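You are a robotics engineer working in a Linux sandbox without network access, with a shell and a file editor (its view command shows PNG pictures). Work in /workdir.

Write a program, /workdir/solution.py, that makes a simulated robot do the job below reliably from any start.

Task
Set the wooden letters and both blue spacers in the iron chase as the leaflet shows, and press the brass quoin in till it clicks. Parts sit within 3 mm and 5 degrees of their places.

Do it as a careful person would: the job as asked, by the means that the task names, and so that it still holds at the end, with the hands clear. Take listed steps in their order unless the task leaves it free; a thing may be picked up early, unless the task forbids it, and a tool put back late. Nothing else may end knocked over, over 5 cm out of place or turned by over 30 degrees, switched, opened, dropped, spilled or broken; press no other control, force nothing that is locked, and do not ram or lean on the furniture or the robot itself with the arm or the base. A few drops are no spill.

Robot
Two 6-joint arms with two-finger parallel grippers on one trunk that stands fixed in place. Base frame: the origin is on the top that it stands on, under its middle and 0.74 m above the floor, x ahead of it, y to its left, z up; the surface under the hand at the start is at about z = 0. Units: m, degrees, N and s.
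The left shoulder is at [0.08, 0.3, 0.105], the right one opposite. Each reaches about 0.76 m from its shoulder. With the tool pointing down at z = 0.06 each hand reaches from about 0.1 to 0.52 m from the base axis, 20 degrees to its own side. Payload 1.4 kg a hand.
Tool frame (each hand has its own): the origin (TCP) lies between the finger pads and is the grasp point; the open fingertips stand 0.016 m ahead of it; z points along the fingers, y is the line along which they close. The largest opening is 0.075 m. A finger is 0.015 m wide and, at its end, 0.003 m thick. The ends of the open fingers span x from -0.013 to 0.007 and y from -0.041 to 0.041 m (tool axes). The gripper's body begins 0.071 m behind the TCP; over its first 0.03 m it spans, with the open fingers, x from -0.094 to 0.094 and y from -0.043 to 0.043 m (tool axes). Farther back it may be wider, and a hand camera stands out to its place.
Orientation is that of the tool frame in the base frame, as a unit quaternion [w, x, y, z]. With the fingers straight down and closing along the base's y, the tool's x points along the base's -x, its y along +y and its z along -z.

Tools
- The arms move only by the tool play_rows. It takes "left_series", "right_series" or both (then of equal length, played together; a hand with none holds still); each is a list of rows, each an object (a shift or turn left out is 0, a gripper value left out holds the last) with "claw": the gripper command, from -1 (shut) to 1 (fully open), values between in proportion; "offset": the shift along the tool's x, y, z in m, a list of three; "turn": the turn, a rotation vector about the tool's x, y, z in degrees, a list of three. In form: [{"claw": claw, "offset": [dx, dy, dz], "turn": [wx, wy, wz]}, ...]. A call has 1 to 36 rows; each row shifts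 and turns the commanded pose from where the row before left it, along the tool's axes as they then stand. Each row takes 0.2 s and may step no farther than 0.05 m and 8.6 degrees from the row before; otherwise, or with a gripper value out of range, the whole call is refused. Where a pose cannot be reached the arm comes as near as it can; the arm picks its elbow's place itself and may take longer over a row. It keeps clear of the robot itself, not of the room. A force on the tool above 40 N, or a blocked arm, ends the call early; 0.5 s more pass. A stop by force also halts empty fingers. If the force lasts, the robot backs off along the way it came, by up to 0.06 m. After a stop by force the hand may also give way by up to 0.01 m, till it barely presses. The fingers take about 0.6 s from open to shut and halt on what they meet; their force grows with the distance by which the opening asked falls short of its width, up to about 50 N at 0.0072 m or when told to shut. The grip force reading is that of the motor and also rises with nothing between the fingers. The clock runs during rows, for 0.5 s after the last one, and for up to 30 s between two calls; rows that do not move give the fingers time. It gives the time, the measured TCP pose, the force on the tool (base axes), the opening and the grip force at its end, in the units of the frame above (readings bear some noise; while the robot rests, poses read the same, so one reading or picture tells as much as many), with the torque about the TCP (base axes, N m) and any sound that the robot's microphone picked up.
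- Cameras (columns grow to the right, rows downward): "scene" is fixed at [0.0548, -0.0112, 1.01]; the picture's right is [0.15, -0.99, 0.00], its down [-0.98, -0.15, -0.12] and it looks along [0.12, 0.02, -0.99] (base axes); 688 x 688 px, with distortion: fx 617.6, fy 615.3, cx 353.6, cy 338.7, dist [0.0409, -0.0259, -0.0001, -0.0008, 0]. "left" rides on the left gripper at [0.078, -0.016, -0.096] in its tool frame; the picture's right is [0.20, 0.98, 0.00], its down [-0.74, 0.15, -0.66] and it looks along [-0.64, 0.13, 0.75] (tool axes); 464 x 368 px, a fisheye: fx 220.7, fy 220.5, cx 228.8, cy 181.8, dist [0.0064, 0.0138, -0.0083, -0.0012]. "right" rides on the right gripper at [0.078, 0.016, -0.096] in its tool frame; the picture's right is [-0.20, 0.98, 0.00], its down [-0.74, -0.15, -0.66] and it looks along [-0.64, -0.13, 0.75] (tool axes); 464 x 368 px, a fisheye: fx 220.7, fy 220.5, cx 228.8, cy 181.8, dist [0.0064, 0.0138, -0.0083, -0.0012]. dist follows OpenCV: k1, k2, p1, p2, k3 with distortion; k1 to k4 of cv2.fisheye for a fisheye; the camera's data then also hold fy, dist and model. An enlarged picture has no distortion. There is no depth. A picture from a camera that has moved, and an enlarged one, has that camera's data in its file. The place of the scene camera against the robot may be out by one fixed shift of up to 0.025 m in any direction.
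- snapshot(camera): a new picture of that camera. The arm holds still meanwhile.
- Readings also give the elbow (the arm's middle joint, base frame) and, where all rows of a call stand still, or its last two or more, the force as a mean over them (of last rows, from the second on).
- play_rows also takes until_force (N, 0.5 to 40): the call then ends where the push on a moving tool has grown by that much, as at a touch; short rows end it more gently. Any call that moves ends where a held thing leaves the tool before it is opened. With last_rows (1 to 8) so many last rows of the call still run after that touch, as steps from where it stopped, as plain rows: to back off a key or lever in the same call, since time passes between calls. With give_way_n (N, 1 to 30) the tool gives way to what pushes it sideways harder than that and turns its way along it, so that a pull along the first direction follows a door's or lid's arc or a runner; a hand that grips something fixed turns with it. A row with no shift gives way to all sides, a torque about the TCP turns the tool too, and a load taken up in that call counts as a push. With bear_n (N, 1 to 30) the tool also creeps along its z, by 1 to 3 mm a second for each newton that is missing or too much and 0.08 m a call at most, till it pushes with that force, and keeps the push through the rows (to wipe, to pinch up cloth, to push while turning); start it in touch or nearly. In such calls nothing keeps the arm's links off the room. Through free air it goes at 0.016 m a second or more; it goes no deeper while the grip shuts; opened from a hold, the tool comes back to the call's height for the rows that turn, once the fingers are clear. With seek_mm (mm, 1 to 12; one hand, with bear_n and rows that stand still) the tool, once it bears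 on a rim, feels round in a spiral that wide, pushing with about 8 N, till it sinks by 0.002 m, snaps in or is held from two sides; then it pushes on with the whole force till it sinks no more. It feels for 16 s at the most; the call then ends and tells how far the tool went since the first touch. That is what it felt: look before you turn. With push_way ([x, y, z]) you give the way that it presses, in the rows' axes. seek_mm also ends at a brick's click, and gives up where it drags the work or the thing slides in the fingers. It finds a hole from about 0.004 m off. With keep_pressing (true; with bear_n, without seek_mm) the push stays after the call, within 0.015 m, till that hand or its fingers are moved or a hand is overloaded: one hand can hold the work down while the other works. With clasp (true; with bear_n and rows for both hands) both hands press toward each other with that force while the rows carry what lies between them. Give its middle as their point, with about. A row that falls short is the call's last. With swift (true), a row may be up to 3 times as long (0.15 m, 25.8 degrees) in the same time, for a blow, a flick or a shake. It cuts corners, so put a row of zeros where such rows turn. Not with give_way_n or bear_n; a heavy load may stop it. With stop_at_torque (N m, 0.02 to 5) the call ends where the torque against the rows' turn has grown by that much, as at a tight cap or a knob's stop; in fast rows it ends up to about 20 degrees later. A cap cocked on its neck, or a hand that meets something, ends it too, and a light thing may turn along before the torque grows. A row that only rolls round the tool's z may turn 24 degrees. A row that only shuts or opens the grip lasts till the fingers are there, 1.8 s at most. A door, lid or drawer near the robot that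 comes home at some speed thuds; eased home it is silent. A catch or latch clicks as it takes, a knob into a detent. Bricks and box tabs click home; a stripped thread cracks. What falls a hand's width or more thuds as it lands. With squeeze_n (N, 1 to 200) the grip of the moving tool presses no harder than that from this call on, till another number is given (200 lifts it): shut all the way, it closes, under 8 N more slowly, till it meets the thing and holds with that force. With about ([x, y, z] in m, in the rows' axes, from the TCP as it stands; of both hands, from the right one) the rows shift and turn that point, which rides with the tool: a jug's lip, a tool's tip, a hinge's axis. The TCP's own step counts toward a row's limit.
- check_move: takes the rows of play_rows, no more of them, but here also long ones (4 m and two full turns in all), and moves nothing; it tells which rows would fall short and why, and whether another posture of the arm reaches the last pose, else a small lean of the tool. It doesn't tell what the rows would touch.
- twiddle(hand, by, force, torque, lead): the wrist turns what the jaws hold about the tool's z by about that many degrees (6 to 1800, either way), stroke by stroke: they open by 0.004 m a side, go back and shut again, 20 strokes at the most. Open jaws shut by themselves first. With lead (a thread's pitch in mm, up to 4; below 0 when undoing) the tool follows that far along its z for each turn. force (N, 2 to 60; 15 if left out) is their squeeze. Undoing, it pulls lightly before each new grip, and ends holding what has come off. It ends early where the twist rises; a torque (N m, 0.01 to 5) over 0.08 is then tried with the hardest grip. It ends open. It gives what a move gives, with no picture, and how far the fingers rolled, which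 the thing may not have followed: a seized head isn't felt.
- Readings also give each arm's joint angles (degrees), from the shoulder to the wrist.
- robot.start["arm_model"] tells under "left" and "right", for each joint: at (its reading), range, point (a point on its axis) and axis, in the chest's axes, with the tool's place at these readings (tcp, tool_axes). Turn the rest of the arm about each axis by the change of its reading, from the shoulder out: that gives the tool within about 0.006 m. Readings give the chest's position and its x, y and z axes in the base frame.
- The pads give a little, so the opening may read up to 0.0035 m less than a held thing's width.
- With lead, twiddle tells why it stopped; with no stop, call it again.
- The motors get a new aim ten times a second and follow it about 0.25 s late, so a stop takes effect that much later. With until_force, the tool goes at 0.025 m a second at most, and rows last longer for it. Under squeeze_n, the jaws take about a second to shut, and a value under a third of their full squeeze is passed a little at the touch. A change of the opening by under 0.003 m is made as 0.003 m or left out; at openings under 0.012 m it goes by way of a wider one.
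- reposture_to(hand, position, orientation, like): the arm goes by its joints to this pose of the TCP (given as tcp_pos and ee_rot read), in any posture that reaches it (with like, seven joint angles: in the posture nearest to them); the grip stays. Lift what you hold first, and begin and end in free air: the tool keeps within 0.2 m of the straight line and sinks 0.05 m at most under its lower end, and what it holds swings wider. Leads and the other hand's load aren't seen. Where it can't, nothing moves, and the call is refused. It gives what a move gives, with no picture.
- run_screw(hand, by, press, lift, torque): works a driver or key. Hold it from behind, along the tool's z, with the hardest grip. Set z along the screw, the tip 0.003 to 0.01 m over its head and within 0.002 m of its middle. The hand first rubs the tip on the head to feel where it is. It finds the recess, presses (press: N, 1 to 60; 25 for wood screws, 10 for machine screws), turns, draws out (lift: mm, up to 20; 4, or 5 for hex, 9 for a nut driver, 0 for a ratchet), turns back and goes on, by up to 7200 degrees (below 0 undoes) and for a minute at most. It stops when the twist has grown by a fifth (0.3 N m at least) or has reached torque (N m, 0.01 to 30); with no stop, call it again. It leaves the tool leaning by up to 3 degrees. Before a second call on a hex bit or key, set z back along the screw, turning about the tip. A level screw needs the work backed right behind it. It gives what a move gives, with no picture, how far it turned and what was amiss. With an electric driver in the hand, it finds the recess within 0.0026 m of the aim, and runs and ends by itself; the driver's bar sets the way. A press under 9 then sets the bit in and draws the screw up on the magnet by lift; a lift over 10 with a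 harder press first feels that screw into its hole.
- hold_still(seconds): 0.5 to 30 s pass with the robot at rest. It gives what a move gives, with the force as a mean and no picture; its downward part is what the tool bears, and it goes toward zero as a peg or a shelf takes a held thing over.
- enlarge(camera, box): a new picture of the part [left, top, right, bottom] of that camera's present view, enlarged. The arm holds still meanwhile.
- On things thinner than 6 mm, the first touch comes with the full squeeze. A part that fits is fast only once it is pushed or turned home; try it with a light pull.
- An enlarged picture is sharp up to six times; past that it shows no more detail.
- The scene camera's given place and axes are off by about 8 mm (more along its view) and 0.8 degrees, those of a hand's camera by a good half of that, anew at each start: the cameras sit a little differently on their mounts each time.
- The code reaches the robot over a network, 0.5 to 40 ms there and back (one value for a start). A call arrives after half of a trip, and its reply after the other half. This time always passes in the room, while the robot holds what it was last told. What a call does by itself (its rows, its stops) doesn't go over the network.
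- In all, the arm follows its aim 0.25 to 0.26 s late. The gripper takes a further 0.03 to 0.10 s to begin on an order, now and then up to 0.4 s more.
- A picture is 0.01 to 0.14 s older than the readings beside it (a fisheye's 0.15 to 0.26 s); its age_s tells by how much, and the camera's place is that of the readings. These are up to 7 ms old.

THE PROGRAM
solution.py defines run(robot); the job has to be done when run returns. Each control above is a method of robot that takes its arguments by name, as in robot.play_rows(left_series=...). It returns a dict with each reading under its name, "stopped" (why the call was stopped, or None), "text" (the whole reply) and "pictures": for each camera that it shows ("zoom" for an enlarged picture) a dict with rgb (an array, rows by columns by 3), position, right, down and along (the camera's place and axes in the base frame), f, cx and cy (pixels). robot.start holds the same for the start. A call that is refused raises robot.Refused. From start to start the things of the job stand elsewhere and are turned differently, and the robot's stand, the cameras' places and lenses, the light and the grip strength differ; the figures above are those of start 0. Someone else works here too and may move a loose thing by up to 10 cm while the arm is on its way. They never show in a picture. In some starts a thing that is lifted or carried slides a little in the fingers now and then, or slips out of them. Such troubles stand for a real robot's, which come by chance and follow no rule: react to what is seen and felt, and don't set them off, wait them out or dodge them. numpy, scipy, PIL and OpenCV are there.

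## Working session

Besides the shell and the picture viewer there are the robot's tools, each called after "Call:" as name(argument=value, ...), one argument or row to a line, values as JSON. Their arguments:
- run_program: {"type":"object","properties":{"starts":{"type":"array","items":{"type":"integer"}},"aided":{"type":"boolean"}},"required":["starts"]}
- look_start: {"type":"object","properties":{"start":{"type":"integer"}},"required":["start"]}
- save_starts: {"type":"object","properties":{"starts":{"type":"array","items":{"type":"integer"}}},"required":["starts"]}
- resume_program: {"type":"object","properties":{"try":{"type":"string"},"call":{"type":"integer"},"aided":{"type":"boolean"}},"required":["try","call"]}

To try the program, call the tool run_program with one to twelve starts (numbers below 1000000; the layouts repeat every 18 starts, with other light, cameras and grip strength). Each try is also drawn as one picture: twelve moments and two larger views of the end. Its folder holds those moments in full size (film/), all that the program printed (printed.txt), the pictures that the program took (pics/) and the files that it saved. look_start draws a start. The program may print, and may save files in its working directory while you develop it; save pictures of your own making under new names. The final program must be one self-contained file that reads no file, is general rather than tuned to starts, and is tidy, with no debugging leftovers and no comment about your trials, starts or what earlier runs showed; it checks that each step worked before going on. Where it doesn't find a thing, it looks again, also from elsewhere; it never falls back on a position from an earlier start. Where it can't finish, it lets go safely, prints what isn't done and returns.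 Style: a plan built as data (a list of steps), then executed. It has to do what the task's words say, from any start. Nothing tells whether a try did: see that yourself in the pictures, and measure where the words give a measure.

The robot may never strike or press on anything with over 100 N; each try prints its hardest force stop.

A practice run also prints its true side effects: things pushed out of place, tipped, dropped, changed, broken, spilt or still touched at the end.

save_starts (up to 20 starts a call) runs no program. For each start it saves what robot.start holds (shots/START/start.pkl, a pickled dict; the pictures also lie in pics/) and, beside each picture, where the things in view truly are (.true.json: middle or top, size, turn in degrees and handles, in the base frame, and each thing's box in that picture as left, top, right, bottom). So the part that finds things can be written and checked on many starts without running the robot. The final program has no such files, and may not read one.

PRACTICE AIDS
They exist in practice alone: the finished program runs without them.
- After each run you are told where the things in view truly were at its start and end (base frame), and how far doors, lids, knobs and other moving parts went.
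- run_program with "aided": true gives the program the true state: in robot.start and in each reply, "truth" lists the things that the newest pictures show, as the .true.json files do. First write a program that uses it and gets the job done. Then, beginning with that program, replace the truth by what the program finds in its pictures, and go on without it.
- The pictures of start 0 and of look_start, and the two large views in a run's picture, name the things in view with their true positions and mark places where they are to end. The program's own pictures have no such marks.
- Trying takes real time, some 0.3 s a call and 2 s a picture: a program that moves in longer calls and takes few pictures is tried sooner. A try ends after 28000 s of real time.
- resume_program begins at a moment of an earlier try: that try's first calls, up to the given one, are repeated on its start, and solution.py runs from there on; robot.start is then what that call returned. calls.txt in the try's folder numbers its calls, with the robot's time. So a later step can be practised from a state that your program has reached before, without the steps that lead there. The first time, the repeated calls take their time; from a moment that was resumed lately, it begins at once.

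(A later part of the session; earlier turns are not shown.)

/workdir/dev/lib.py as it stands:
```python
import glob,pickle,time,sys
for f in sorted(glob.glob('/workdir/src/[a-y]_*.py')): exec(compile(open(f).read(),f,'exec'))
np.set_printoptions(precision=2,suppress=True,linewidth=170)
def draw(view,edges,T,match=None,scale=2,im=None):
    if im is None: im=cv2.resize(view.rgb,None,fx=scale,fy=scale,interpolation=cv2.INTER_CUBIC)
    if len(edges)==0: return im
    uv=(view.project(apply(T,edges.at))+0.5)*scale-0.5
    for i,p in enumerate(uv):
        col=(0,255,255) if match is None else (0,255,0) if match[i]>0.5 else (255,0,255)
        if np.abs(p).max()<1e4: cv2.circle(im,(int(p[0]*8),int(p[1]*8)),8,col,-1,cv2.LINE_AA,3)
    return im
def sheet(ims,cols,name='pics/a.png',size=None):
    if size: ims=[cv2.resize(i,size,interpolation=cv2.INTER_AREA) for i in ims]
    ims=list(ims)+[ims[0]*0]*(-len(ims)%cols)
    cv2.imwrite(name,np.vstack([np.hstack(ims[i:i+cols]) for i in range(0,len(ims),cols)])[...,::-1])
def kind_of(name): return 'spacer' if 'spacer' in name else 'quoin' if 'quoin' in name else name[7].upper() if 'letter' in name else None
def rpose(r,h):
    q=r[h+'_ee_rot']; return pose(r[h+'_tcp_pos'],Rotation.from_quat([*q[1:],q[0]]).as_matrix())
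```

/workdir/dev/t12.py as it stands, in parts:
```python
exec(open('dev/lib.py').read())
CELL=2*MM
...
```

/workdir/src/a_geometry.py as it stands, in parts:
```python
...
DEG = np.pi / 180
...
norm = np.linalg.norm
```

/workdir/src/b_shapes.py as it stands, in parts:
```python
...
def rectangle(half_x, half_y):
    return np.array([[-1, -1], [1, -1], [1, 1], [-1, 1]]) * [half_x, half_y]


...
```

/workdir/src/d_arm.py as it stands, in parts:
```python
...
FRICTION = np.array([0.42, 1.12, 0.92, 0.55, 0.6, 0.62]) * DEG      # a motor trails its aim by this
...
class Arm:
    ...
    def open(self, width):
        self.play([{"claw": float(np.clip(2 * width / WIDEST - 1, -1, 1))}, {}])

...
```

Call:
run_program(
  starts=[0,1,2,3],
  aided=true,
)

```text
start 0: the program ran to its end; ended at 787 s after 643 calls; force stops 0; side effects: none; picture: runs/012_start0/film.png
truly, at the start (base frame, m): blue spacer middle [0.284, 0.251, 0.01], turned 19.0 degrees; letter e block middle [0.191, 0.077, 0.012], turned 171.0 degrees; letter l block middle [0.418, -0.203, 0.012], turned -24.0 degrees; letter i block middle [0.352, 0.095, 0.012], turned 142.0 degrees; letter g block middle [0.395, 0.251, 0.012], turned -27.0 degrees; letter a block middle [0.395, -0.008, 0.012], turned 11.0 degrees; letter r block middle [0.081, -0.152, 0.012], turned 77.0 degrees; letter f block middle [0.137, 0.092, 0.012], turned -81.0 degrees; blue spacer middle [0.39, -0.265, 0.01], turned 73.0 degrees; spring quoin middle [0.379, -0.104, 0.01], turned -112.0 degrees; paper fence middle [0.427, 0.36, 0.008], turned -90.0 degrees; thumb nut middle [0.342, 0.355, 0.008], turned -90.0 degrees; bearing block middle [0.348, 0.42, 0.018], turned -88.0 degrees; bearing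 cap middle [0.442, 0.42, 0.008], turned -93.0 degrees; thumb nut middle [0.257, 0.355, 0.008], turned -90.0 degrees; bearing block middle [0.256, 0.42, 0.018], turned -92.0 degrees
truly, at the end (base frame, m): blue spacer middle [0.277, 0.127, 0.016], turned -91.0 degrees; letter e block middle [0.277, 0.105, 0.018], turned -92.0 degrees; letter l block middle [0.277, 0.085, 0.018], turned -92.0 degrees; letter i block middle [0.277, 0.067, 0.018], turned 90.0 degrees; letter g block middle [0.277, 0.047, 0.018], turned -89.0 degrees; letter a block middle [0.277, 0.018, 0.018], turned -90.0 degrees; letter r block middle [0.187, 0.006, 0.012], turned -88.0 degrees; letter f block middle [0.137, 0.092, 0.012], turned -81.0 degrees; blue spacer middle [0.39, -0.265, 0.01], turned 73.0 degrees; spring quoin middle [0.379, -0.104, 0.01], turned -112.0 degrees; bearing block middle [0.256, 0.48, 0.018], turned -92.0 degrees; bearing block middle [0.256, 0.42, 0.018], turned -92.0 degrees; bearing block middle [0.348, 0.48, 0.018], turned -88.0 degrees; thumb nut middle [0.257, 0.355, 0.008], turned -90.0 degrees; bearing block middle [0.348, 0.42, 0.018], turned -88.0 degrees; thumb nut middle [0.342, 0.355, 0.008], turned -90.0 degrees
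set the E in place 2: the E did not go into the chase
set the I in place 4: the I did not go into the chase
set the A in place 6: the A did not go into the chase
set the R in place 7: the R did not go into the chase
set the R in place 7: the R did not go into the chase
Traceback (most recent call last):
  File "solution.py", line 1293, in run
    try:_run(Spy(robot))
        ~~~~^^^^^^^^^^^^
  File "solution.py", line 1213, in run
    act()
    ~~~^^
  File "solution.py", line 1172, in fill
    move, direct = self.planner.next_move(index)
                   ~~~~~~~~~~~~~~~~~~~~~~^^^^^^^
  File "solution.py", line 1247, in new
    r=old(s,*a,**k)
  File "solution.py", line 1004, in next_move
    direct = min((self.best_move(part, top_grips(part, [1]), [(0, raised(seat, 3 * MM)) for seat in seats])
ValueError: min() iterable argument is empty

start 1: the program ran to its end; ended at 14 s after 18 calls; force stops 0; side effects: none; picture: runs/012_start1/film.png
truly, at the start (base frame, m): blue spacer middle [0.387, 0.202, 0.01], turned -156.0 degrees; letter e block middle [0.436, 0.051, 0.012], turned -17.0 degrees; letter l block middle [0.203, -0.013, 0.012], turned 153.0 degrees; letter i block middle [0.302, -0.359, 0.012], turned -42.0 degrees; letter g block middle [0.115, 0.138, 0.012], turned 7.0 degrees; letter a block middle [0.421, -0.087, 0.012], turned -41.0 degrees; letter r block middle [0.414, -0.155, 0.012], turned 147.0 degrees; letter f block middle [0.153, -0.121, 0.012], turned -39.0 degrees; blue spacer middle [0.396, -0.273, 0.01], turned 151.0 degrees; spring quoin middle [0.283, -0.26, 0.01], turned -129.0 degrees; bearing block middle [0.348, 0.32, 0.018], turned -88.0 degrees; paper fence middle [0.427, 0.26, 0.008], turned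 -90.0 degrees; bearing cap middle [0.442, 0.32, 0.008], turned -93.0 degrees; thumb nut middle [0.342, 0.255, 0.008], turned -90.0 degrees; bearing block middle [0.348, 0.38, 0.018], turned -88.0 degrees; bearing cap middle [0.442, 0.38, 0.008], turned -93.0 degrees
truly, at the end (base frame, m): blue spacer middle [0.387, 0.202, 0.01], turned -156.0 degrees; letter e block middle [0.436, 0.051, 0.012], turned -17.0 degrees; letter l block middle [0.203, -0.013, 0.012], turned 153.0 degrees; letter i block middle [0.302, -0.359, 0.012], turned -42.0 degrees; letter g block middle [0.115, 0.138, 0.012], turned 7.0 degrees; letter a block middle [0.421, -0.087, 0.012], turned -41.0 degrees; letter r block middle [0.414, -0.155, 0.012], turned 147.0 degrees; letter f block middle [0.153, -0.121, 0.012], turned -39.0 degrees; blue spacer middle [0.396, -0.273, 0.01], turned 151.0 degrees; spring quoin middle [0.283, -0.26, 0.01], turned -129.0 degrees; bearing block middle [0.256, 0.38, 0.018], turned -92.0 degrees; bearing block middle [0.348, 0.38, 0.018], turned -88.0 degrees; bearing block middle [0.256, 0.32, 0.018], turned -92.0 degrees; roller rest middle [0.282, 0.835, 0.018], turned -90.0 degrees; bearing block middle [0.348, 0.32, 0.018], turned -88.0 degrees; paste pan middle [0.412, 0.765, 0.011], turned -87.0 degrees
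find the chase and the parts: the chase was not found
find the chase and the parts: the chase was not found
find the chase and the parts: the chase was not found
Not done: find the chase and the parts, set the spacer in place 1, set the E in place 2, set the L in place 3, set the I in place 4, set the G in place 5, set the A in place 6, set the R in place 7, set the F in place 8, set the spacer in place 9, set the quoin in place 10

start 2: the program ran to its end; ended at 13 s after 18 calls; force stops 0; side effects: none; picture: runs/012_start2/film.png
truly, at the start (base frame, m): blue spacer middle [0.373, 0.196, 0.01], turned -157.0 degrees; letter e block middle [0.387, 0.138, 0.012], turned 46.0 degrees; letter l block middle [0.357, -0.338, 0.012], turned 175.0 degrees; letter i block middle [0.387, -0.158, 0.012], turned -57.0 degrees; letter g block middle [0.208, 0.218, 0.012], turned 66.0 degrees; letter a block middle [0.174, -0.021, 0.012], turned 54.0 degrees; letter r block middle [0.24, -0.28, 0.012], turned -79.0 degrees; letter f block middle [0.371, 0.046, 0.012], turned 168.0 degrees; blue spacer middle [0.364, -0.06, 0.01], turned 146.0 degrees; spring quoin middle [0.264, -0.206, 0.01], turned -73.0 degrees; paper fence middle [0.427, 0.31, 0.008], turned -90.0 degrees; thumb nut middle [0.342, 0.305, 0.008], turned -90.0 degrees; bearing block middle [0.348, 0.37, 0.018], turned -88.0 degrees; bearing cap middle [0.442, 0.37, 0.008], turned -93.0 degrees; bearing block middle [0.348, 0.43, 0.018], turned -88.0 degrees; thumb nut middle [0.257, 0.305, 0.008], turned -90.0 degrees
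truly, at the end (base frame, m): blue spacer middle [0.373, 0.196, 0.01], turned -157.0 degrees; letter e block middle [0.387, 0.138, 0.012], turned 46.0 degrees; letter l block middle [0.357, -0.338, 0.012], turned 175.0 degrees; letter i block middle [0.387, -0.158, 0.012], turned -57.0 degrees; letter g block middle [0.208, 0.218, 0.012], turned 66.0 degrees; letter a block middle [0.174, -0.021, 0.012], turned 54.0 degrees; letter r block middle [0.24, -0.28, 0.012], turned -79.0 degrees; letter f block middle [0.371, 0.046, 0.012], turned 168.0 degrees; blue spacer middle [0.364, -0.06, 0.01], turned 146.0 degrees; spring quoin middle [0.264, -0.206, 0.01], turned -73.0 degrees; bearing block middle [0.256, 0.43, 0.018], turned -92.0 degrees; bearing block middle [0.256, 0.37, 0.018], turned -92.0 degrees; bearing block middle [0.348, 0.43, 0.018], turned -88.0 degrees; bearing block middle [0.348, 0.37, 0.018], turned -88.0 degrees; thumb nut middle [0.257, 0.305, 0.008], turned -90.0 degrees; bearing cap middle [0.442, 0.43, 0.008], turned -93.0 degrees
find the chase and the parts: the chase was not found
find the chase and the parts: the chase was not found
find the chase and the parts: the chase was not found
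Not done: find the chase and the parts, set the spacer in place 1, set the E in place 2, set the L in place 3, set the I in place 4, set the G in place 5, set the A in place 6, set the R in place 7, set the F in place 8, set the spacer in place 9, set the quoin in place 10

start 3: the program ran to its end; ended at 617 s after 474 calls; force stops 0; side effects: none; picture: runs/012_start3/film.png
truly, at the start (base frame, m): blue spacer middle [0.374, -0.016, 0.01], turned -39.0 degrees; letter e block middle [0.335, -0.129, 0.012], turned 128.0 degrees; letter l block middle [0.189, 0.058, 0.012], turned -175.0 degrees; letter i block middle [0.295, -0.221, 0.012], turned 140.0 degrees; letter g block middle [0.423, 0.251, 0.012], turned 158.0 degrees; letter a block middle [0.391, 0.113, 0.012], turned 110.0 degrees; letter r block middle [0.202, -0.234, 0.012], turned 135.0 degrees; letter f block middle [0.332, 0.175, 0.012], turned -27.0 degrees; blue spacer middle [0.332, -0.295, 0.01], turned 170.0 degrees; spring quoin middle [0.206, -0.104, 0.01], turned 74.0 degrees; paper fence middle [0.427, 0.36, 0.008], turned -90.0 degrees; thumb nut middle [0.342, 0.355, 0.008], turned -90.0 degrees; bearing block middle [0.348, 0.42, 0.018], turned -88.0 degrees; bearing cap middle [0.442, 0.42, 0.008], turned -93.0 degrees; thumb nut middle [0.257, 0.355, 0.008], turned -90.0 degrees; bearing block middle [0.256, 0.42, 0.018], turned -92.0 degrees
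truly, at the end (base frame, m): blue spacer middle [0.277, 0.128, 0.016], turned -90.0 degrees; letter e block middle [0.277, 0.106, 0.018], turned -90.0 degrees; letter l block middle [0.277, 0.086, 0.018], turned -90.0 degrees; letter i block middle [0.277, 0.07, 0.018], turned -90.0 degrees; letter g block middle [0.277, 0.05, 0.018], turned -90.0 degrees; letter a block middle [0.277, 0.022, 0.018], turned -90.0 degrees; letter r block middle [0.277, -0.005, 0.018], turned -90.0 degrees; letter f block middle [0.277, -0.026, 0.018], turned -90.0 degrees; blue spacer middle [0.277, -0.046, 0.016], turned -91.0 degrees; spring quoin middle [0.277, -0.069, 0.017], turned 90.0 degrees; bearing block middle [0.256, 0.42, 0.018], turned -92.0 degrees; thumb nut middle [0.257, 0.355, 0.008], turned -90.0 degrees; bearing block middle [0.348, 0.42, 0.018], turned -88.0 degrees; thumb nut middle [0.342, 0.355, 0.008], turned -90.0 degrees; bearing cap middle [0.442, 0.42, 0.008], turned -93.0 degrees; paper fence middle [0.427, 0.36, 0.008], turned -90.0 degrees
set the A in place 6: the A is not where it was
set the A in place 6: the A is not where it was
Done.
```

```bash
cd /workdir && grep -v locate runs/012_start3/dbg.txt | cut -c1-210 | awk 'NR<45 || /PLAN|row|NOTE|TROUBLE|UNSEEN/' ; echo ......; grep -v locate runs/012_start3/dbg.txt | cut -c1-210 | tail -42
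```

```text
[ 23  11.8 p17] SURVEY loose [('L', 0.72), ('R', 0.88), ('quoin', 0.8), ('I', 0.88), ('F', 0.98), ('spacer', 0.95), ('E', 0.9), ('spacer', 0.91), ('A', 0.93), ('G', 0.93)]
[ 23  11.8 p17]   row []
[ 23  11.8 p17] shift [7.24 5.47 0.  ] chase [284.32  35.57   0.  ] -89.99696490206068
[ 25  22.7 p17]   go l [264.32  85.57 100.  ] miss [-1.2  -0.45 -1.24  0.21  0.29 -0.3 ] F [0.0, 0.5, 0.7]
[ 27  25.9 p18]   go l [214.32  55.57 100.  ] miss [-1.11  0.71 -1.06  0.39  0.39 -0.31] F [1.8, -1.9, 0.4]
[ 29  30.1 p19]   go l [324.32 135.57 100.  ] miss [-0.31 -0.33 -2.48  0.01  0.33  0.52] F [-2.8, 1.7, -0.5]
[ 34  44.3 p20]   go r [264.32 -14.43 100.  ] miss [-1.12  2.47 -0.24 -0.02  0.1   0.2 ] F [-1.7, -2.7, -1.5]
[ 36  47.5 p21]   go r [214.32   0.   100.  ] miss [-0.83 -2.23 -1.44 -0.47  0.14  0.24] F [2.6, 3.2, 0.2]
[ 38  51.7 p22]   go r [324.32 -64.43 100.  ] miss [ 0.15 -0.07 -1.75  0.13  0.27 -0.5 ] F [-3.1, -2.1, -1.2]
[ 42  59.2 p24] SURVEY loose [('L', 0.72), ('R', 0.88), ('quoin', 0.8), ('I', 0.88), ('F', 0.98), ('spacer', 0.95), ('E', 0.9), ('spacer', 0.91), ('A', 0.93), ('G', 0.93)]
[ 42  59.2 p24]   row []
[ 42  59.2 p24] PLAN 0 spacer direct left cost 0.0 0.0 w 36 from [381.3  -10.37   0.  ] 141 to [284.32 128.47   9.  ] 90 t 0.1
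[ 43  60.5 p24]   open 48.0 48.0 0.0
[ 45  67.0 p24]   go l [378.98  -8.46  73.  ] miss [-2.35 -2.39  1.58 -0.34  0.23 -0.09] F [-4.0, 4.8, -1.6]
[ 46  67.0 p25]   see spacer [-0.1  -0.21  0.    0.    0.   -0.1 ]
[ 47  69.0 p25]   go l [378.88  -8.67  43.5 ] miss [-1.44  1.48 -5.53  0.63  0.91  0.19] F [4.4, -5.3, 1.5]
[ 48  69.0 p26]   see spacer [ 0.15 -0.17  0.    0.    0.    0.18]
[ 49  70.8 p26]   go l [379.03  -8.84  43.5 ] miss [-0.   -1.33 -3.39  0.03  0.32  0.2 ] F [2.3, -0.3, -1.2]
[ 50  70.8 p27]   see spacer [-0.07  0.09  0.    0.    0.    0.4 ]
[ 51  72.6 p27]   go l [378.94  -8.76  43.5 ] miss [-0.48  0.95 -5.12  0.46  0.64  0.14] F [2.4, -2.9, -0.8]
[ 52  72.6 p28]   see spacer [ 0.01 -0.06  0.    0.    0.   -0.09]
[ 53  74.3 p28]   go l [378.95  -8.82  27.5 ] miss [-1.38  0.33 -2.87  0.62  0.62 -0.2 ] F [4.1, -3.6, -0.1]
[ 54  74.3 p29]   see spacer [ 0.06 -0.02  0.    0.    0.   -0.01]
[ 55  76.2 p29]   go l [379.01  -8.84  27.5 ] miss [-1.25  1.9  -5.73  0.75  0.68 -0.04] F [3.5, -4.6, 1.6]
[ 56  76.2 p30]   see spacer [-0.05 -0.05  0.    0.    0.   -0.2 ]
[ 57  77.9 p30]   go l [378.97  -8.89  27.5 ] miss [ 0.88 -0.76 -3.09  0.1   0.11 -0.03] F [1.7, -1.8, -0.5]
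[ 58  77.9 p31]   see spacer [0.02 0.03 0.   0.   0.   0.27]
[ 59  79.1 p31]   open 0 35.1 51.7
[ 60  81.1 p31]   go l [380.39 -10.82  73.  ] miss [-0.74 -0.91  1.   -0.54 -0.34 -0.15] F [-3.8, 4.1, -2.0]
[ 61  81.1 p32]   held spacer 0.72 slid [-0.65 -0.08  0.38  0.66 -0.41 -0.56] in chase [49.25 97.15 48.93] [-0.21 -1.54 51.4 ] TRUE err [ 1.15 -0.9  -1.07] yaw 1.4 tilt 0
[ 62  83.9 p32]   go l [284.13 129.61  73.  ] miss [-2.84  0.3  -0.77  0.01  0.65  0.27] F [2.1, -1.7, -0.3]
[ 63  83.9 p33]   held spacer 1.0 slid [-0.11 -0.1  -0.26 -0.34 -0.14  1.34] in chase [-94.99  -4.77  47.07] [-0.68  0.03 -0.53] TRUE err [-1.58  2.09  0.07] yaw 0.5 tilt 0
[ 64  85.7 p33]   go l [284.35 129.66  57.41] miss [-1.5  -0.03 -0.98  0.17  0.37  0.21] F [-0.8, -0.4, 0.8]
[ 65  85.7 p34]   held spacer 0.92 slid [-0.09  0.12 -0.06  0.04 -0.1   0.6 ] in chase [-91.52   0.53  31.45] [-0.04 -0.18 -0.7 ] TRUE err [-0.39  0.66  0.45] yaw -0.7 tilt 1
[ 66  87.5 p34]   go l [284.2  129.7   43.35] miss [-0.87  1.76 -1.15  0.12  0.32  0.29] F [-0.1, -0.6, 0.9]
[ 67  87.5 p35]   held spacer 1.0 slid [ 0.55 -0.27 -0.41  0.05  0.5  -0.26] in chase [-95.25  -1.36  17.19] [-0.41  0.65  0.4 ] TRUE err [-0.22  1.24  0.19] yaw -0.6 tilt 1
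[ 68  89.3 p35]   go l [284.46 129.37  42.93] miss [-1.33  0.99 -1.29  0.48  0.45 -0.19] F [2.4, -1.1, -0.6]
[ 69  89.3 p36]   held spacer 1.0 slid [ 0.16 -0.22 -0.23  0.1   0.22 -0.07] in chase [-93.68  -1.33  17.19] [-0.45  0.62 -0.26] TRUE err [-0.18  0.67  0.19] yaw -0.3 tilt 1
[ 70  91.1 p36]   go l [284.64 129.31  42.7 ] miss [-1.13  1.45 -1.82  0.46  0.43  0.35] F [1.3, -2.0, 0.2]
[ 71  91.1 p37]   held spacer 1.0 slid [ 0.24 -0.14 -0.2   0.11  0.24  0.07] in chase [-95.31  -1.29  16.65] [-0.55  0.72  0.38] TRUE err [-0.12  1.29  0.65] yaw -0.6 tilt 1
[ 72  92.8 p37]   go l [284.74 129.17  42.5 ] miss [-2.39  0.44 -1.31  0.38  0.5  -0.22] F [1.6, -2.2, -0.2]
[ 73  92.8 p38]   held spacer 0.97 slid [-0.22  0.26  0.22 -0.15  0.06  0.04] in chase [-93.39  -2.23  16.54] [-0.35  0.46 -0.31] TRUE err [-0.1   1.41 -0.46] yaw -0.3 tilt 0
[ 74  94.7 p38]   go l [284.54 129.41  42.72] miss [-1.24 -0.31 -0.76  0.28  0.18 -0.36] F [-0.4, 0.5, -2.0]
[ 75  94.7 p39]   held spacer 1.0 slid [ 0.16 -0.18 -0.19  0.04  0.06 -0.02] in chase [-92.53  -1.45  18.05] [-0.21  0.23 -0.34] TRUE err [-0.34  0.59  0.05] yaw -0.3 tilt 0
[ 86 110.8 p43]   row [('spacer', 0.9, 5.4, -0.1)]
[ 86 110.8 p43] PLAN 1 E direct right cost 0.0 0.0 w 36 from [ 342.36 -123.28    0.  ] 128 to [284.32 101.23   9.  ] -90 t 0.0
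[122 158.2 p58]   row [('spacer', 0.95, 0.1, -0.1), ('E', 0.84, 0.4, -0.2)]
[122 158.2 p58] PLAN 2 L direct left cost 0.0 0.0 w 36 from [196.1   63.16   0.  ] -175 to [284.32  85.53   9.  ] -90 t 0.0
[156 203.8 p72]   row [('spacer', 0.95, 0.1, 0.0), ('E', 0.86, 0.1, 0.1), ('L', 0.69, 0.4, -0.0)]
[156 203.8 p72] PLAN 3 I direct right cost 0.0 0.0 w 36 from [ 302.67 -215.86    0.  ] 140 to [284.32  69.82   9.  ] -90 t 0.0
[196 253.6 p89]   row [('spacer', 0.92, 0.2, -0.0), ('E', 0.82, 0.4, -0.3), ('L', 0.67, 0.3, -0.6), ('I', 0.68, 4.0, -0.1)]
[196 253.6 p89] PLAN 4 G stopover left cost 0.57 0.0 w 27 from [430.77 256.77   0.  ] 158 to [194.  98.   0.] 0 t 1.5
[223 295.0 p100]   row [('spacer', 0.98, 0.2, -0.0), ('E', 0.8, 0.5, -0.3), ('L', 0.71, 0.4, -0.6), ('I', 0.61, 3.9, -0.0)]
[223 295.0 p100] PLAN 4 G direct left cost 0.0 0.0 w 36 from [193.08  98.79   0.  ] -1 to [284.32  46.72   9.  ] -90 t 0.0
[257 338.7 p114]   row [('spacer', 0.96, 0.1, -0.1), ('E', 0.83, 0.2, -0.3), ('L', 0.5, 0.2, -0.6), ('I', 0.66, 0.0, 0.1), ('G', 0.74, 0.2, 0.2)]
[257 338.7 p114] PLAN 5 A stopover left cost 0.4 0.0 w 29 from [398.56 119.11   0.  ] 110 to [376.   0.   0.] 0 t 0.9
[261 347.3 p115] TROUBLE the A is not where it was
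[266 353.6 p118]   row [('spacer', 0.96, 0.1, -0.0), ('E', 0.82, 0.2, -0.4), ('L', 0.62, 0.2, -0.6), ('I', 0.66, 0.0, 0.0), ('G', 0.72, 0.2, 0.2)]
[266 353.6 p118] PLAN 5 A direct left cost 2.9 1.16 w 36 from [440.43 200.75   0.  ] 90 to [284.32  22.18   9.  ] -90 t 1.0
[274 368.0 p121] TROUBLE the A is not where it was
[280 377.9 p124]   row [('spacer', 0.95, 0.1, -0.1), ('E', 0.83, 0.1, -0.3), ('L', 0.64, 0.2, -0.5), ('I', 0.66, 0.0, 0.1), ('G', 0.73, 0.2, 0.2)]
[280 377.9 p124] PLAN 5 A direct left cost 1.64 0.56 w 36 from [442.18 200.99   0.  ] 90 to [284.32  22.18   9.  ] -90 t 0.2
[320 430.9 p141]   row [('spacer', 0.97, 0.1, -0.0), ('E', 0.89, 0.1, -0.3), ('L', 0.66, 0.1, -0.5), ('I', 0.66, 0.1, 0.1), ('G', 0.75, 0.2, 0.2), ('A', 0.75, 3.1, -0.2)]
[320 430.9 p141] PLAN 6 R direct right cost 0.86 0.0 w 36 from [ 209.14 -228.53    0.  ] 136 to [284.32  -8.06   9.  ] -90 t 0.1
[356 477.1 p156]   row [('spacer', 0.97, 0.1, 0.0), ('E', 0.95, 0.0, -0.3), ('L', 0.67, 0.0, -0.5), ('I', 0.65, -0.1, 0.1), ('G', 0.72, -0.1, 0.2), ('A', 0.78, -0.2, -0.1), ('R', 0.85, -0.1, 0.1)]
[356 477.1 p156] PLAN 7 F direct left cost 0.09 0.0 w 36 from [339.19 180.3    0.  ] -27 to [284.32 -26.63   9.  ] -90 t 0.0
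[388 516.8 p169]   row [('spacer', 1.0, 0.1, 0.0), ('E', 0.95, 0.1, -0.3), ('L', 0.7, 0.1, -0.5), ('I', 0.7, -0.1, 0.1), ('G', 0.82, -0.0, 0.1), ('A', 0.69, -0.3, -0.1), ('R', 0.8, -0.1, 0.3), ('F', 0.82, 1.0, 
[388 516.8 p169] PLAN 8 spacer direct right cost 0.0 0.0 w 36 from [ 339.09 -289.54    0.  ] 170 to [284.33 -47.8    9.  ] -90 t 0.0
[424 561.3 p184]   row [('spacer', 1.0, 0.0, 0.0), ('E', 0.95, 0.0, -0.3), ('L', 0.75, 0.0, -0.5), ('I', 0.73, -0.1, 0.0), ('G', 0.81, -0.0, 0.1), ('A', 0.74, -0.4, -0.1), ('R', 0.72, -0.2, 0.2), ('F', 0.97, 0.
[424 561.3 p184] PLAN 9 quoin direct right cost 0.0 0.0 w 36 from [213.08 -98.82   0.  ] 74 to [284.33 -63.28   9.  ] 90 t 0.0
[474 617.1 p206]   row [('spacer', 1.0, -0.0, 0.1), ('E', 0.95, 0.0, -0.3), ('L', 0.7, 0.0, -0.5), ('I', 0.72, -0.1, 0.1), ('G', 0.8, -0.1, 0.0), ('A', 0.78, -0.5, -0.1), ('R', 0.77, -0.4, 0.1), ('F', 1.0, -0.8
......
[432 572.8 p187]   see quoin [ 0.06  0.02  0.    0.    0.   -0.32]
[433 574.6 p187]   go r [ 212.37 -101.74   43.5 ] miss [ 0.12 -0.11  0.12  0.2   0.02 -0.03] F [-0.1, -0.1, -2.2]
[434 574.6 p188]   see quoin [-0.07  0.01  0.    0.    0.   -0.12]
[435 576.4 p188]   go r [ 212.3  -101.73   27.5 ] miss [-2.25 -2.27 -2.01 -0.6   0.43  0.19] F [-0.4, 0.3, 1.3]
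[436 576.4 p189]   see quoin [0.07 0.01 0.   0.   0.   0.25]
[437 578.2 p189]   go r [ 212.38 -101.72   27.5 ] miss [ 0.57 -0.64  0.67  0.09 -0.05 -0.  ] F [-0.1, 1.0, -1.4]
[438 578.2 p190]   see quoin [ 0.   -0.01  0.    0.    0.   -0.22]
[439 579.4 p190]   open 0 35.1 51.6
[440 581.3 p190]   go r [ 213.39 -101.83   73.  ] miss [-0.03 -0.42 -2.17  0.28 -0.19 -0.02] F [0.1, 1.2, -2.2]
[441 581.3 p191]   held quoin 0.72 slid [-0.37 -0.37 -0.08  0.09 -0.7  -0.07] in chase [133.37 -68.58  42.7 ] [  0.49   1.34 -15.51] TRUE err [ 0.38  1.51 -0.31] yaw 0.5 tilt 1
[442 583.1 p191]   go r [283.97 -70.14  73.  ] miss [ 0.37 -1.28 -2.19 -0.04  0.13 -0.33] F [-1.9, -2.5, -2.7]
[443 583.1 p192]   held quoin 0.91 slid [ 0.98  0.29 -0.07 -0.38  1.98 -0.02] in chase [104.75   1.1   42.39] [-0.41 -1.8  -0.8 ] TRUE err [ 0.25  0.66 -0.61] yaw 0.2 tilt 1
[444 585.0 p192]   go r [284.07 -70.13  60.68] miss [-1.47 -1.25 -2.96 -0.45  0.5   0.49] F [1.6, 2.8, -0.8]
[445 585.0 p193]   held quoin 0.92 slid [ 1.01 -0.09 -0.32 -0.03  2.16 -0.03] in chase [106.9   -2.98  29.33] [-0.76 -2.99  0.58] TRUE err [-0.77 -1.28 -0.68] yaw -0.4 tilt 0
[446 586.8 p193]   go r [283.97 -70.18  46.29] miss [-0.85 -2.95 -2.09 -0.53  0.55  0.3 ] F [1.5, 2.7, -0.6]
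[447 586.8 p194]   held quoin 0.76 slid [-0.13  0.01 -0.06  0.02  0.07 -0.02] in chase [105.6   -0.82  16.4 ] [-0.41 -0.58  0.37] TRUE err [ 0.34 -0.4  -0.6 ] yaw 0.4 tilt 3
[448 588.6 p194]   go r [283.99 -66.33  46.23] miss [-0.92 -0.82 -2.94 -0.49  0.38  0.37] F [-1.7, -2.8, -1.6]
[449 588.6 p195]   held quoin 0.94 slid [-0.13 -0.02  0.22 -0.    0.15 -0.12] in chase [99.79 -1.27 15.22] [-0.37 -0.66  0.54] TRUE err [-0.13 -0.57 -0.78] yaw 0.5 tilt 3
[450 590.4 p195]   go r [283.96 -66.54  46.43] miss [ 0.46 -0.08 -2.09 -0.17  0.13  0.12] F [0.8, 0.6, -1.5]
[451 590.4 p196]   held quoin 0.93 slid [-0.31  0.07  0.36 -0.2  -0.16 -0.21] in chase [98.59  0.54 16.07] [-0.26  0.05  0.37] TRUE err [-0.33 -0.5  -0.93] yaw 0.4 tilt 3
[452 592.2 p196]   go r [283.93 -66.79  46.77] miss [ 0.42  0.57 -1.41  0.12  0.19 -0.09] F [-0.3, 0.0, -1.5]
[453 592.2 p197]   held quoin 0.95 slid [-0.37  0.01  0.28 -0.05 -0.43 -0.11] in chase [97.99 -0.   16.49] [-0.29  0.53  0.1 ] TRUE err [ 0.13  0.02 -1.52] yaw 0.1 tilt 3
[454 594.0 p197]   go r [283.91 -66.97  47.06] miss [-0.81  0.64 -1.63 -0.04 -0.23 -0.14] F [0.6, 0.9, -2.0]
[455 594.0 p198]   held quoin 0.96 slid [-0.16 -0.01  0.2  -0.01 -0.08 -0.18] in chase [97.69 -0.78 16.74] [0.24 0.13 0.09] TRUE err [ 0.27  0.38 -1.26] yaw 1.1 tilt 3
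[456 595.8 p198]   go r [283.88 -67.09  47.26] miss [-0.19 -1.55 -3.28 -0.29  0.25  0.01] F [-1.5, -1.5, -2.0]
[457 595.8 p199]   held quoin 0.86 slid [-0.   -0.17 -0.02  0.    0.01  0.29] in chase [100.62   0.26  15.05] [-0.2  -0.28 -0.3 ] TRUE err [ 0.38  0.53 -1.95] yaw 0.7 tilt 3
[458 597.6 p199]   go r [283.72 -67.1   35.34] miss [-0.37  0.09 -0.76  0.16  0.09  0.25] F [0.2, -0.4, 3.5]
[459 597.6 p200]   held quoin 0.95 slid [-0.23  0.1  -0.24 -0.27 -0.61  0.35] in chase [98.44 -0.49  6.01] [-0.34  0.78 -0.02] TRUE err [-0.35  0.52 -1.99] yaw -0.0 tilt 3
[460 599.4 p200]   go r [283.7  -67.01  30.62] miss [-0.44 -0.29  3.29  0.3  -0.08 -0.01] F [0.6, -0.6, 4.8]
[461 599.4 p201]   held quoin 0.95 slid [-0.13  0.07 -0.19 -0.11 -0.76  0.13] in chase [98.23 -0.44  5.91] [ 0.02  1.19 -0.05] TRUE err [-0.36  0.66 -1.09] yaw -0.0 tilt 3
[462 601.2 p201]   go r [283.72 -66.75  26.48] miss [-0.7   0.04  7.57  0.67 -0.48  0.11] F [-0.5, -0.2, 8.4]
[463 601.2 p202]   held quoin 0.95 slid [-0.05 -0.02 -0.17 -0.02 -0.61  0.1 ] in chase [98.26 -0.26  5.95] [0.51 1.34 0.03] TRUE err [-0.27  0.61 -1.05] yaw 0.0 tilt 3
[464 603.4 p202]   go r [283.7  -66.5   22.34] miss [-0.82  0.47 11.53  0.96 -0.96  0.09] F [-0.8, -0.7, 12.0]
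[465 603.4 p203]   held quoin 0.94 slid [-0.08 -0.   -0.06  0.07 -0.48 -0.02] in chase [98.16 -0.04  5.72] [1.07 1.41 0.07] TRUE err [-0.14  0.7  -1.29] yaw 0.1 tilt 3
[466 605.6 p203]   go r [283.73 -66.34  18.3 ] miss [ 0.13 -0.51 14.95  1.1  -1.21  0.05] F [-2.8, -1.4, 14.2]
[467 605.6 p204]   held quoin 0.95 slid [-0.11  0.05 -0.03 -0.07 -0.41  0.06] in chase [97.98  0.06  5.47] [1.09 1.64 0.09] TRUE err [-0.04  0.83 -1.53] yaw 0.1 tilt 3
[468 607.4 p204]   go r [283.74 -66.24  34.29] miss [-0.18  0.27  0.81  0.3  -0.33  0.15] F [-1.7, -2.6, 1.0]
[469 608.5 p204]   open 48.0 48.300000000000004 0.0
[470 610.2 p204]   go r [283.63 -65.95  73.  ] miss [-0.42  0.03 -1.64  0.06 -0.06 -0.22] F [-1.6, -0.4, -2.1]
[474 617.1 p206] SURVEY loose []
[474 617.1 p206]   row [('spacer', 1.0, -0.0, 0.1), ('E', 0.95, 0.0, -0.3), ('L', 0.7, 0.0, -0.5), ('I', 0.72, -0.1, 0.1), ('G', 0.8, -0.1, 0.0), ('A', 0.78, -0.5, -0.1), ('R', 0.77, -0.4, 0.1), ('F', 1.0, -0.8
[474 617.1 p206] END 338 27
```

View /workdir/runs/012_start3/film.png

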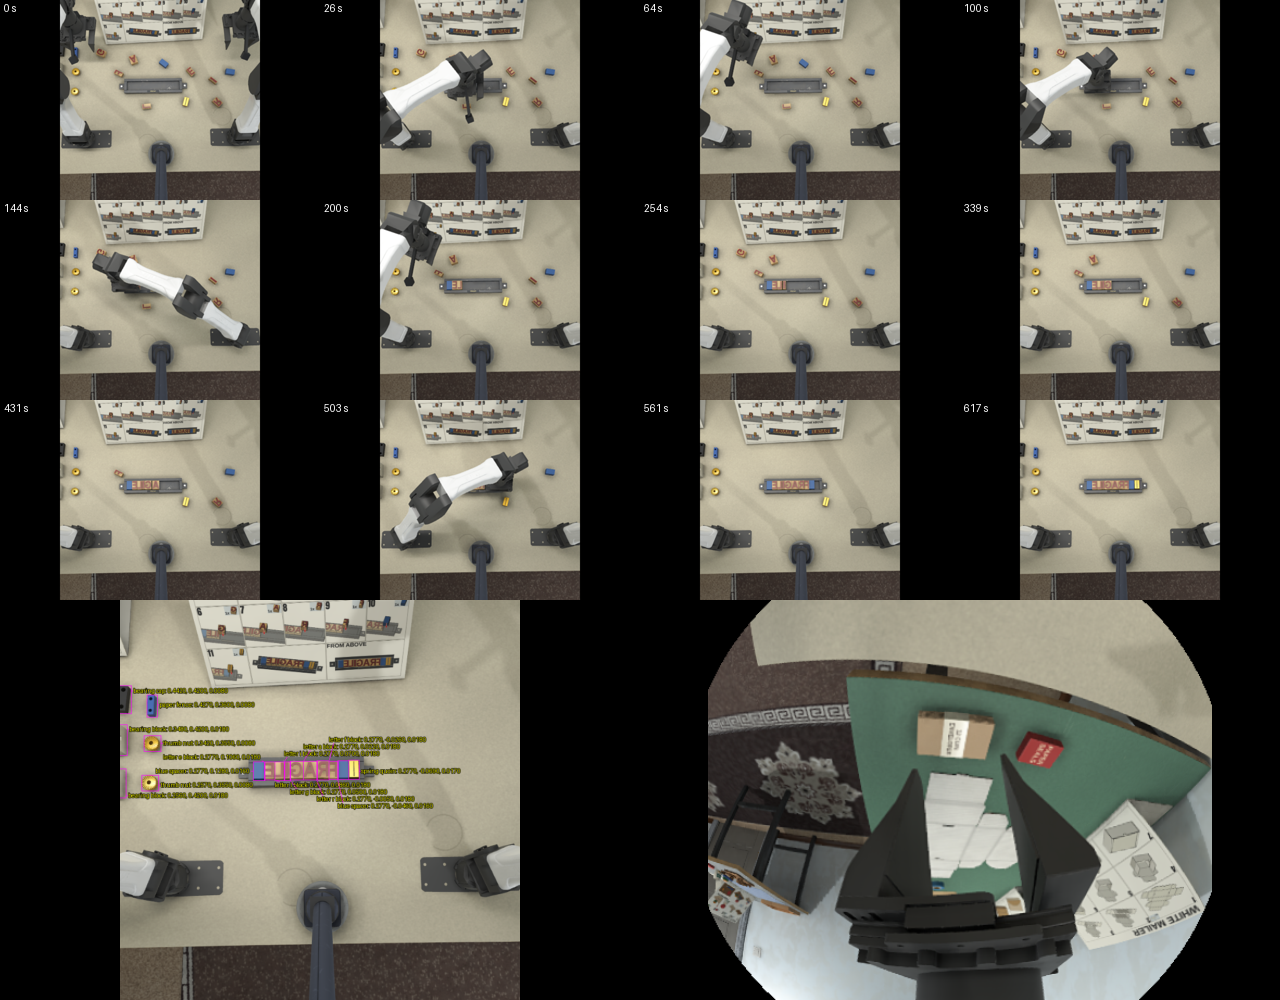

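```bash
cd /workdir && cat > dev/t13.py <<'EOF'
exec(open('dev/lib.py').read())
import matplotlib; matplotlib.use('Agg'); import matplotlib.pyplot as plt
runs=sys.argv[1:]
fig,ax=plt.subplots(2*len(runs),6,figsize=(20,5.5*len(runs)))
for r,run_ in enumerate(runs):
    G=pickle.load(open(f'runs/{run_}/rec.pkl','rb'))['glides']
    for s,side in enumerate(('left','right')):
        g=[x for x in G if x['side']==side and x['aim0'] is not None and x['read'][2,3]>0.04]
        way=np.array([x['q']-x['links0'] for x in g])/DEG; lag=np.array([x['aim']-x['motors'] for x in g])/DEG
        for j in range(6):
            a=ax[2*r+s,j]; a.scatter(way[:,j],lag[:,j],s=8,c=[x['read'][2,3] for x in g]); a.set_xscale('symlog',linthresh=0.5); a.grid(); a.set_title(f'{run_} {side} J{j+1}'); a.axhline(FRICTION[j]/DEG,c='r');a.axhline(-FRICTION[j]/DEG,c='r')
plt.tight_layout();plt.savefig('pics/a.png',dpi=90)
EOF
python3 dev/t13.py 012_start0 012_start3
```

```text
Traceback (most recent call last):
  File "/workdir/dev/t13.py", line 2, in <module>
    import matplotlib; matplotlib.use('Agg'); import matplotlib.pyplot as plt
    ^^^^^^^^^^^^^^^^^
ModuleNotFoundError: No module named 'matplotlib'
```

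View /workdir/pics/a.png

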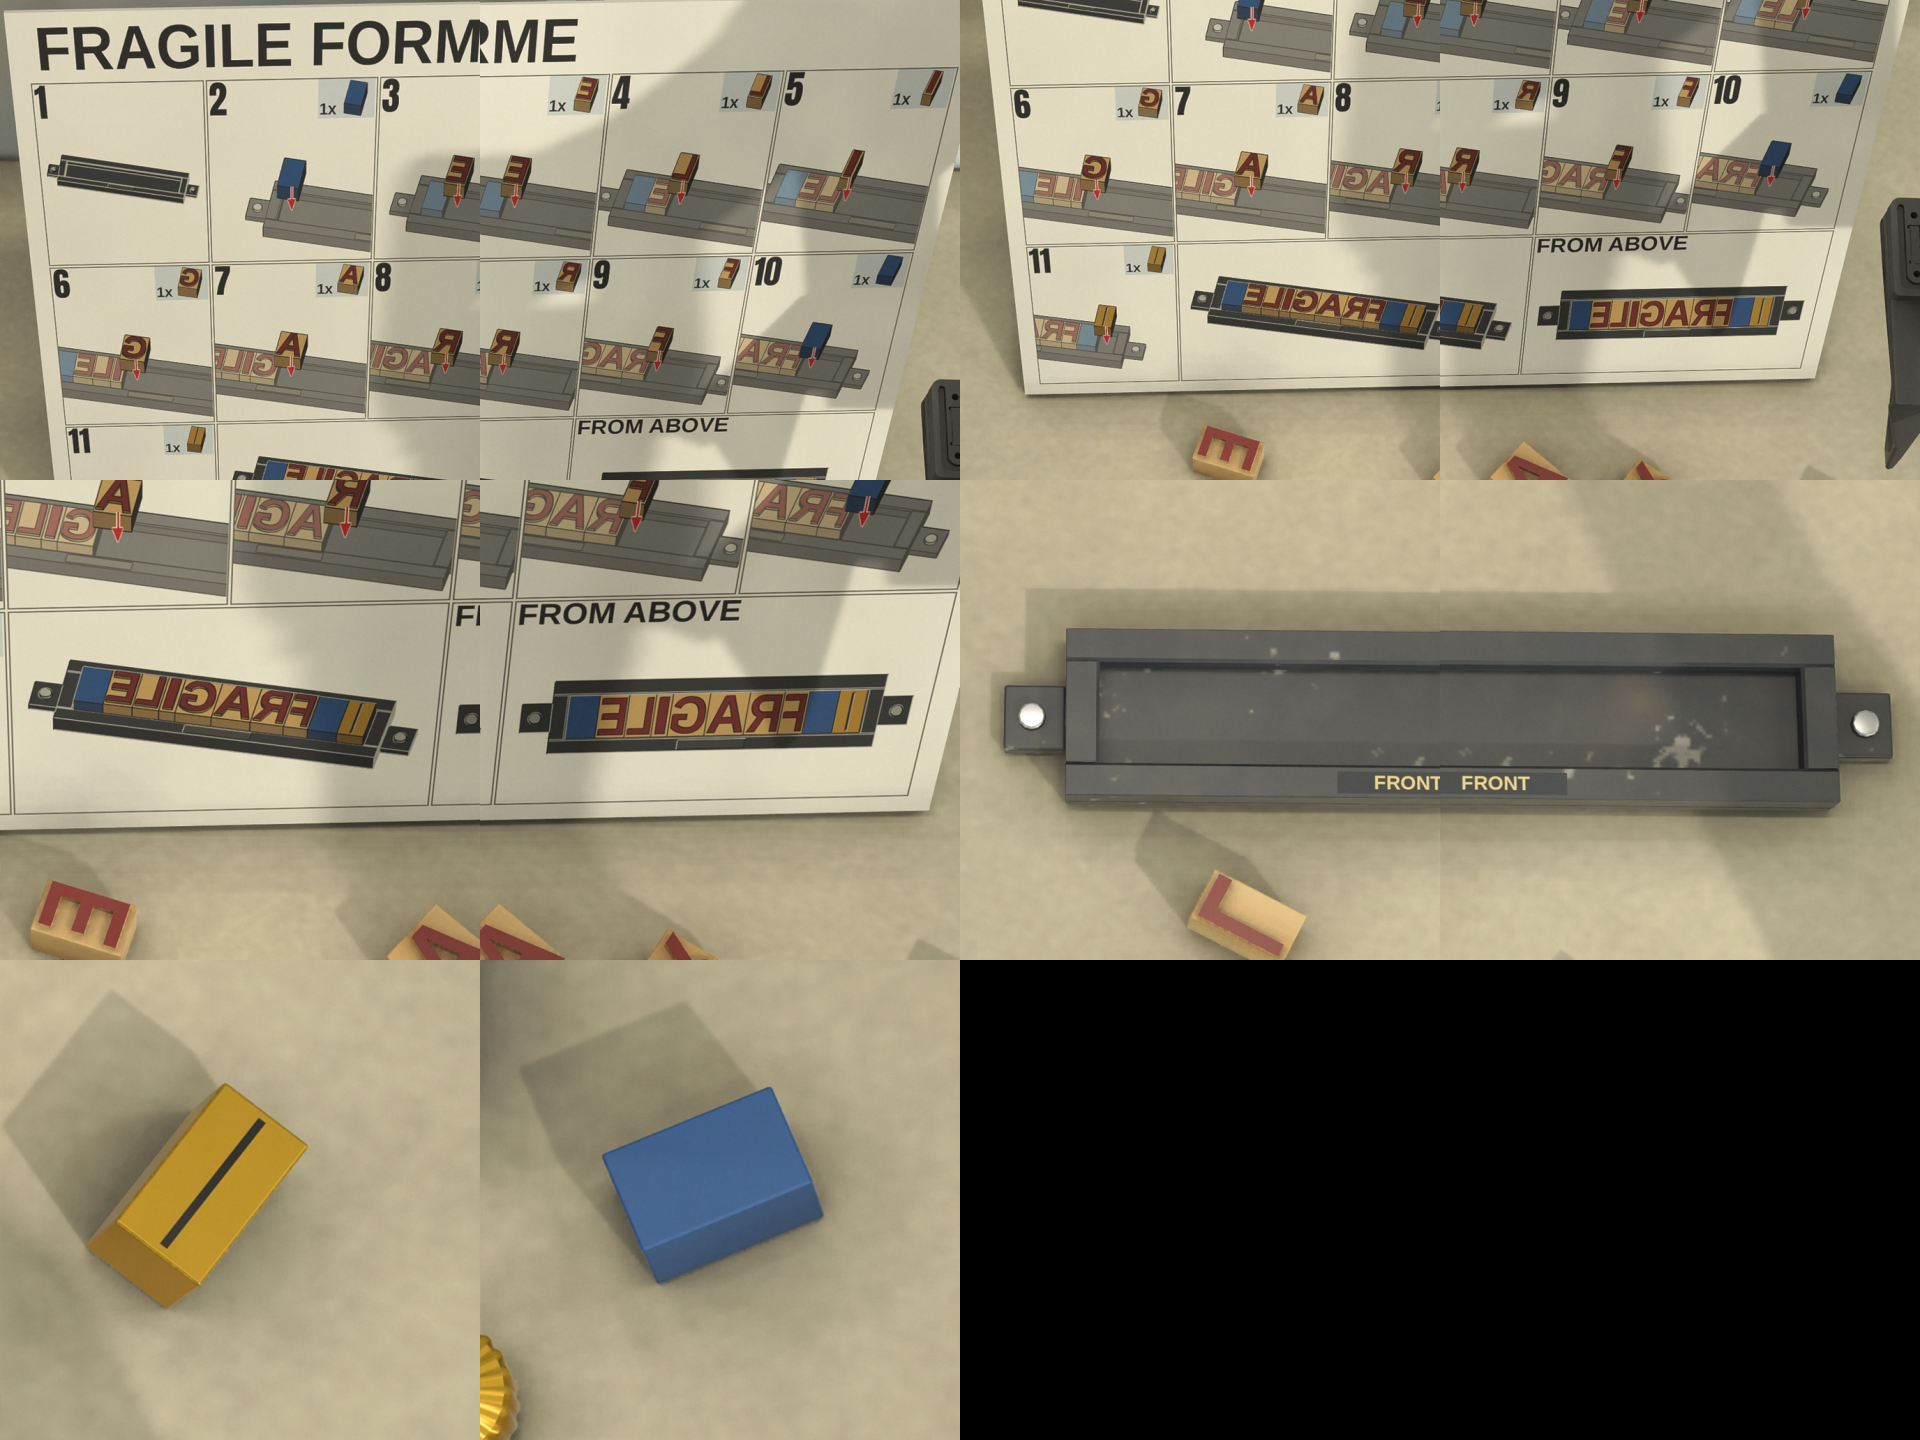

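```bash
cd /workdir && cat >> dev/lib.py <<'EOF'
def plot(x,y,title='',xr=None,yr=None,c=None,size=(250,200),hl=()):
    im=np.full((size[1],size[0],3),255,np.uint8);x=np.asarray(x);y=np.asarray(y)
    xr=xr or (x.min(),x.max());yr=yr or (y.min(),y.max())
    P=lambda a,b:(int((a-xr[0])/(xr[1]-xr[0]+1e-9)*(size[0]-1)),int((yr[1]-b)/(yr[1]-yr[0]+1e-9)*(size[1]-1)))
    cv2.line(im,P(0,yr[0]),P(0,yr[1]),(180,)*3);cv2.line(im,P(xr[0],0),P(xr[1],0),(180,)*3)
    for h in hl:cv2.line(im,P(xr[0],h),P(xr[1],h),(255,170,170))
    for i,(a,b) in enumerate(zip(x,y)):
        t=0 if c is None else (c[i]-min(c))/(np.ptp(c)+1e-9);cv2.circle(im,P(a,b),2,(int(255*t),60,int(255*(1-t))),-1)
    cv2.putText(im,title,(3,12),0,0.4,(0,0,0));cv2.rectangle(im,(0,0),size,(0,0,0));return im
EOF
cat > dev/t13.py <<'EOF'
exec(open('dev/lib.py').read())
ims=[]
for r,run_ in enumerate(sys.argv[1:]):
    G=pickle.load(open(f'runs/{run_}/rec.pkl','rb'))['glides']
    for s,side in enumerate(('left','right')):
        g=[x for x in G if x['side']==side and x['aim0'] is not None and x['read'][2,3]>0.04]
        way=np.array([x['q']-x['links0'] for x in g])/DEG; lag=np.array([x['aim']-x['motors'] for x in g])/DEG
        for j in range(6):
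            ims.append(plot(np.arcsinh(way[:,j]*2),lag[:,j],f'{run_} {side} J{j+1}',(-6,6),(-1.6,1.6),[norm(x['read'][:2,3]-(0.08,0.3-0.6*s)) for x in g],hl=[FRICTION[j]/DEG,-FRICTION[j]/DEG]))
sheet(ims,6)
EOF
python3 dev/t13.py 012_start0 012_start3
```

```text
(no output)
```

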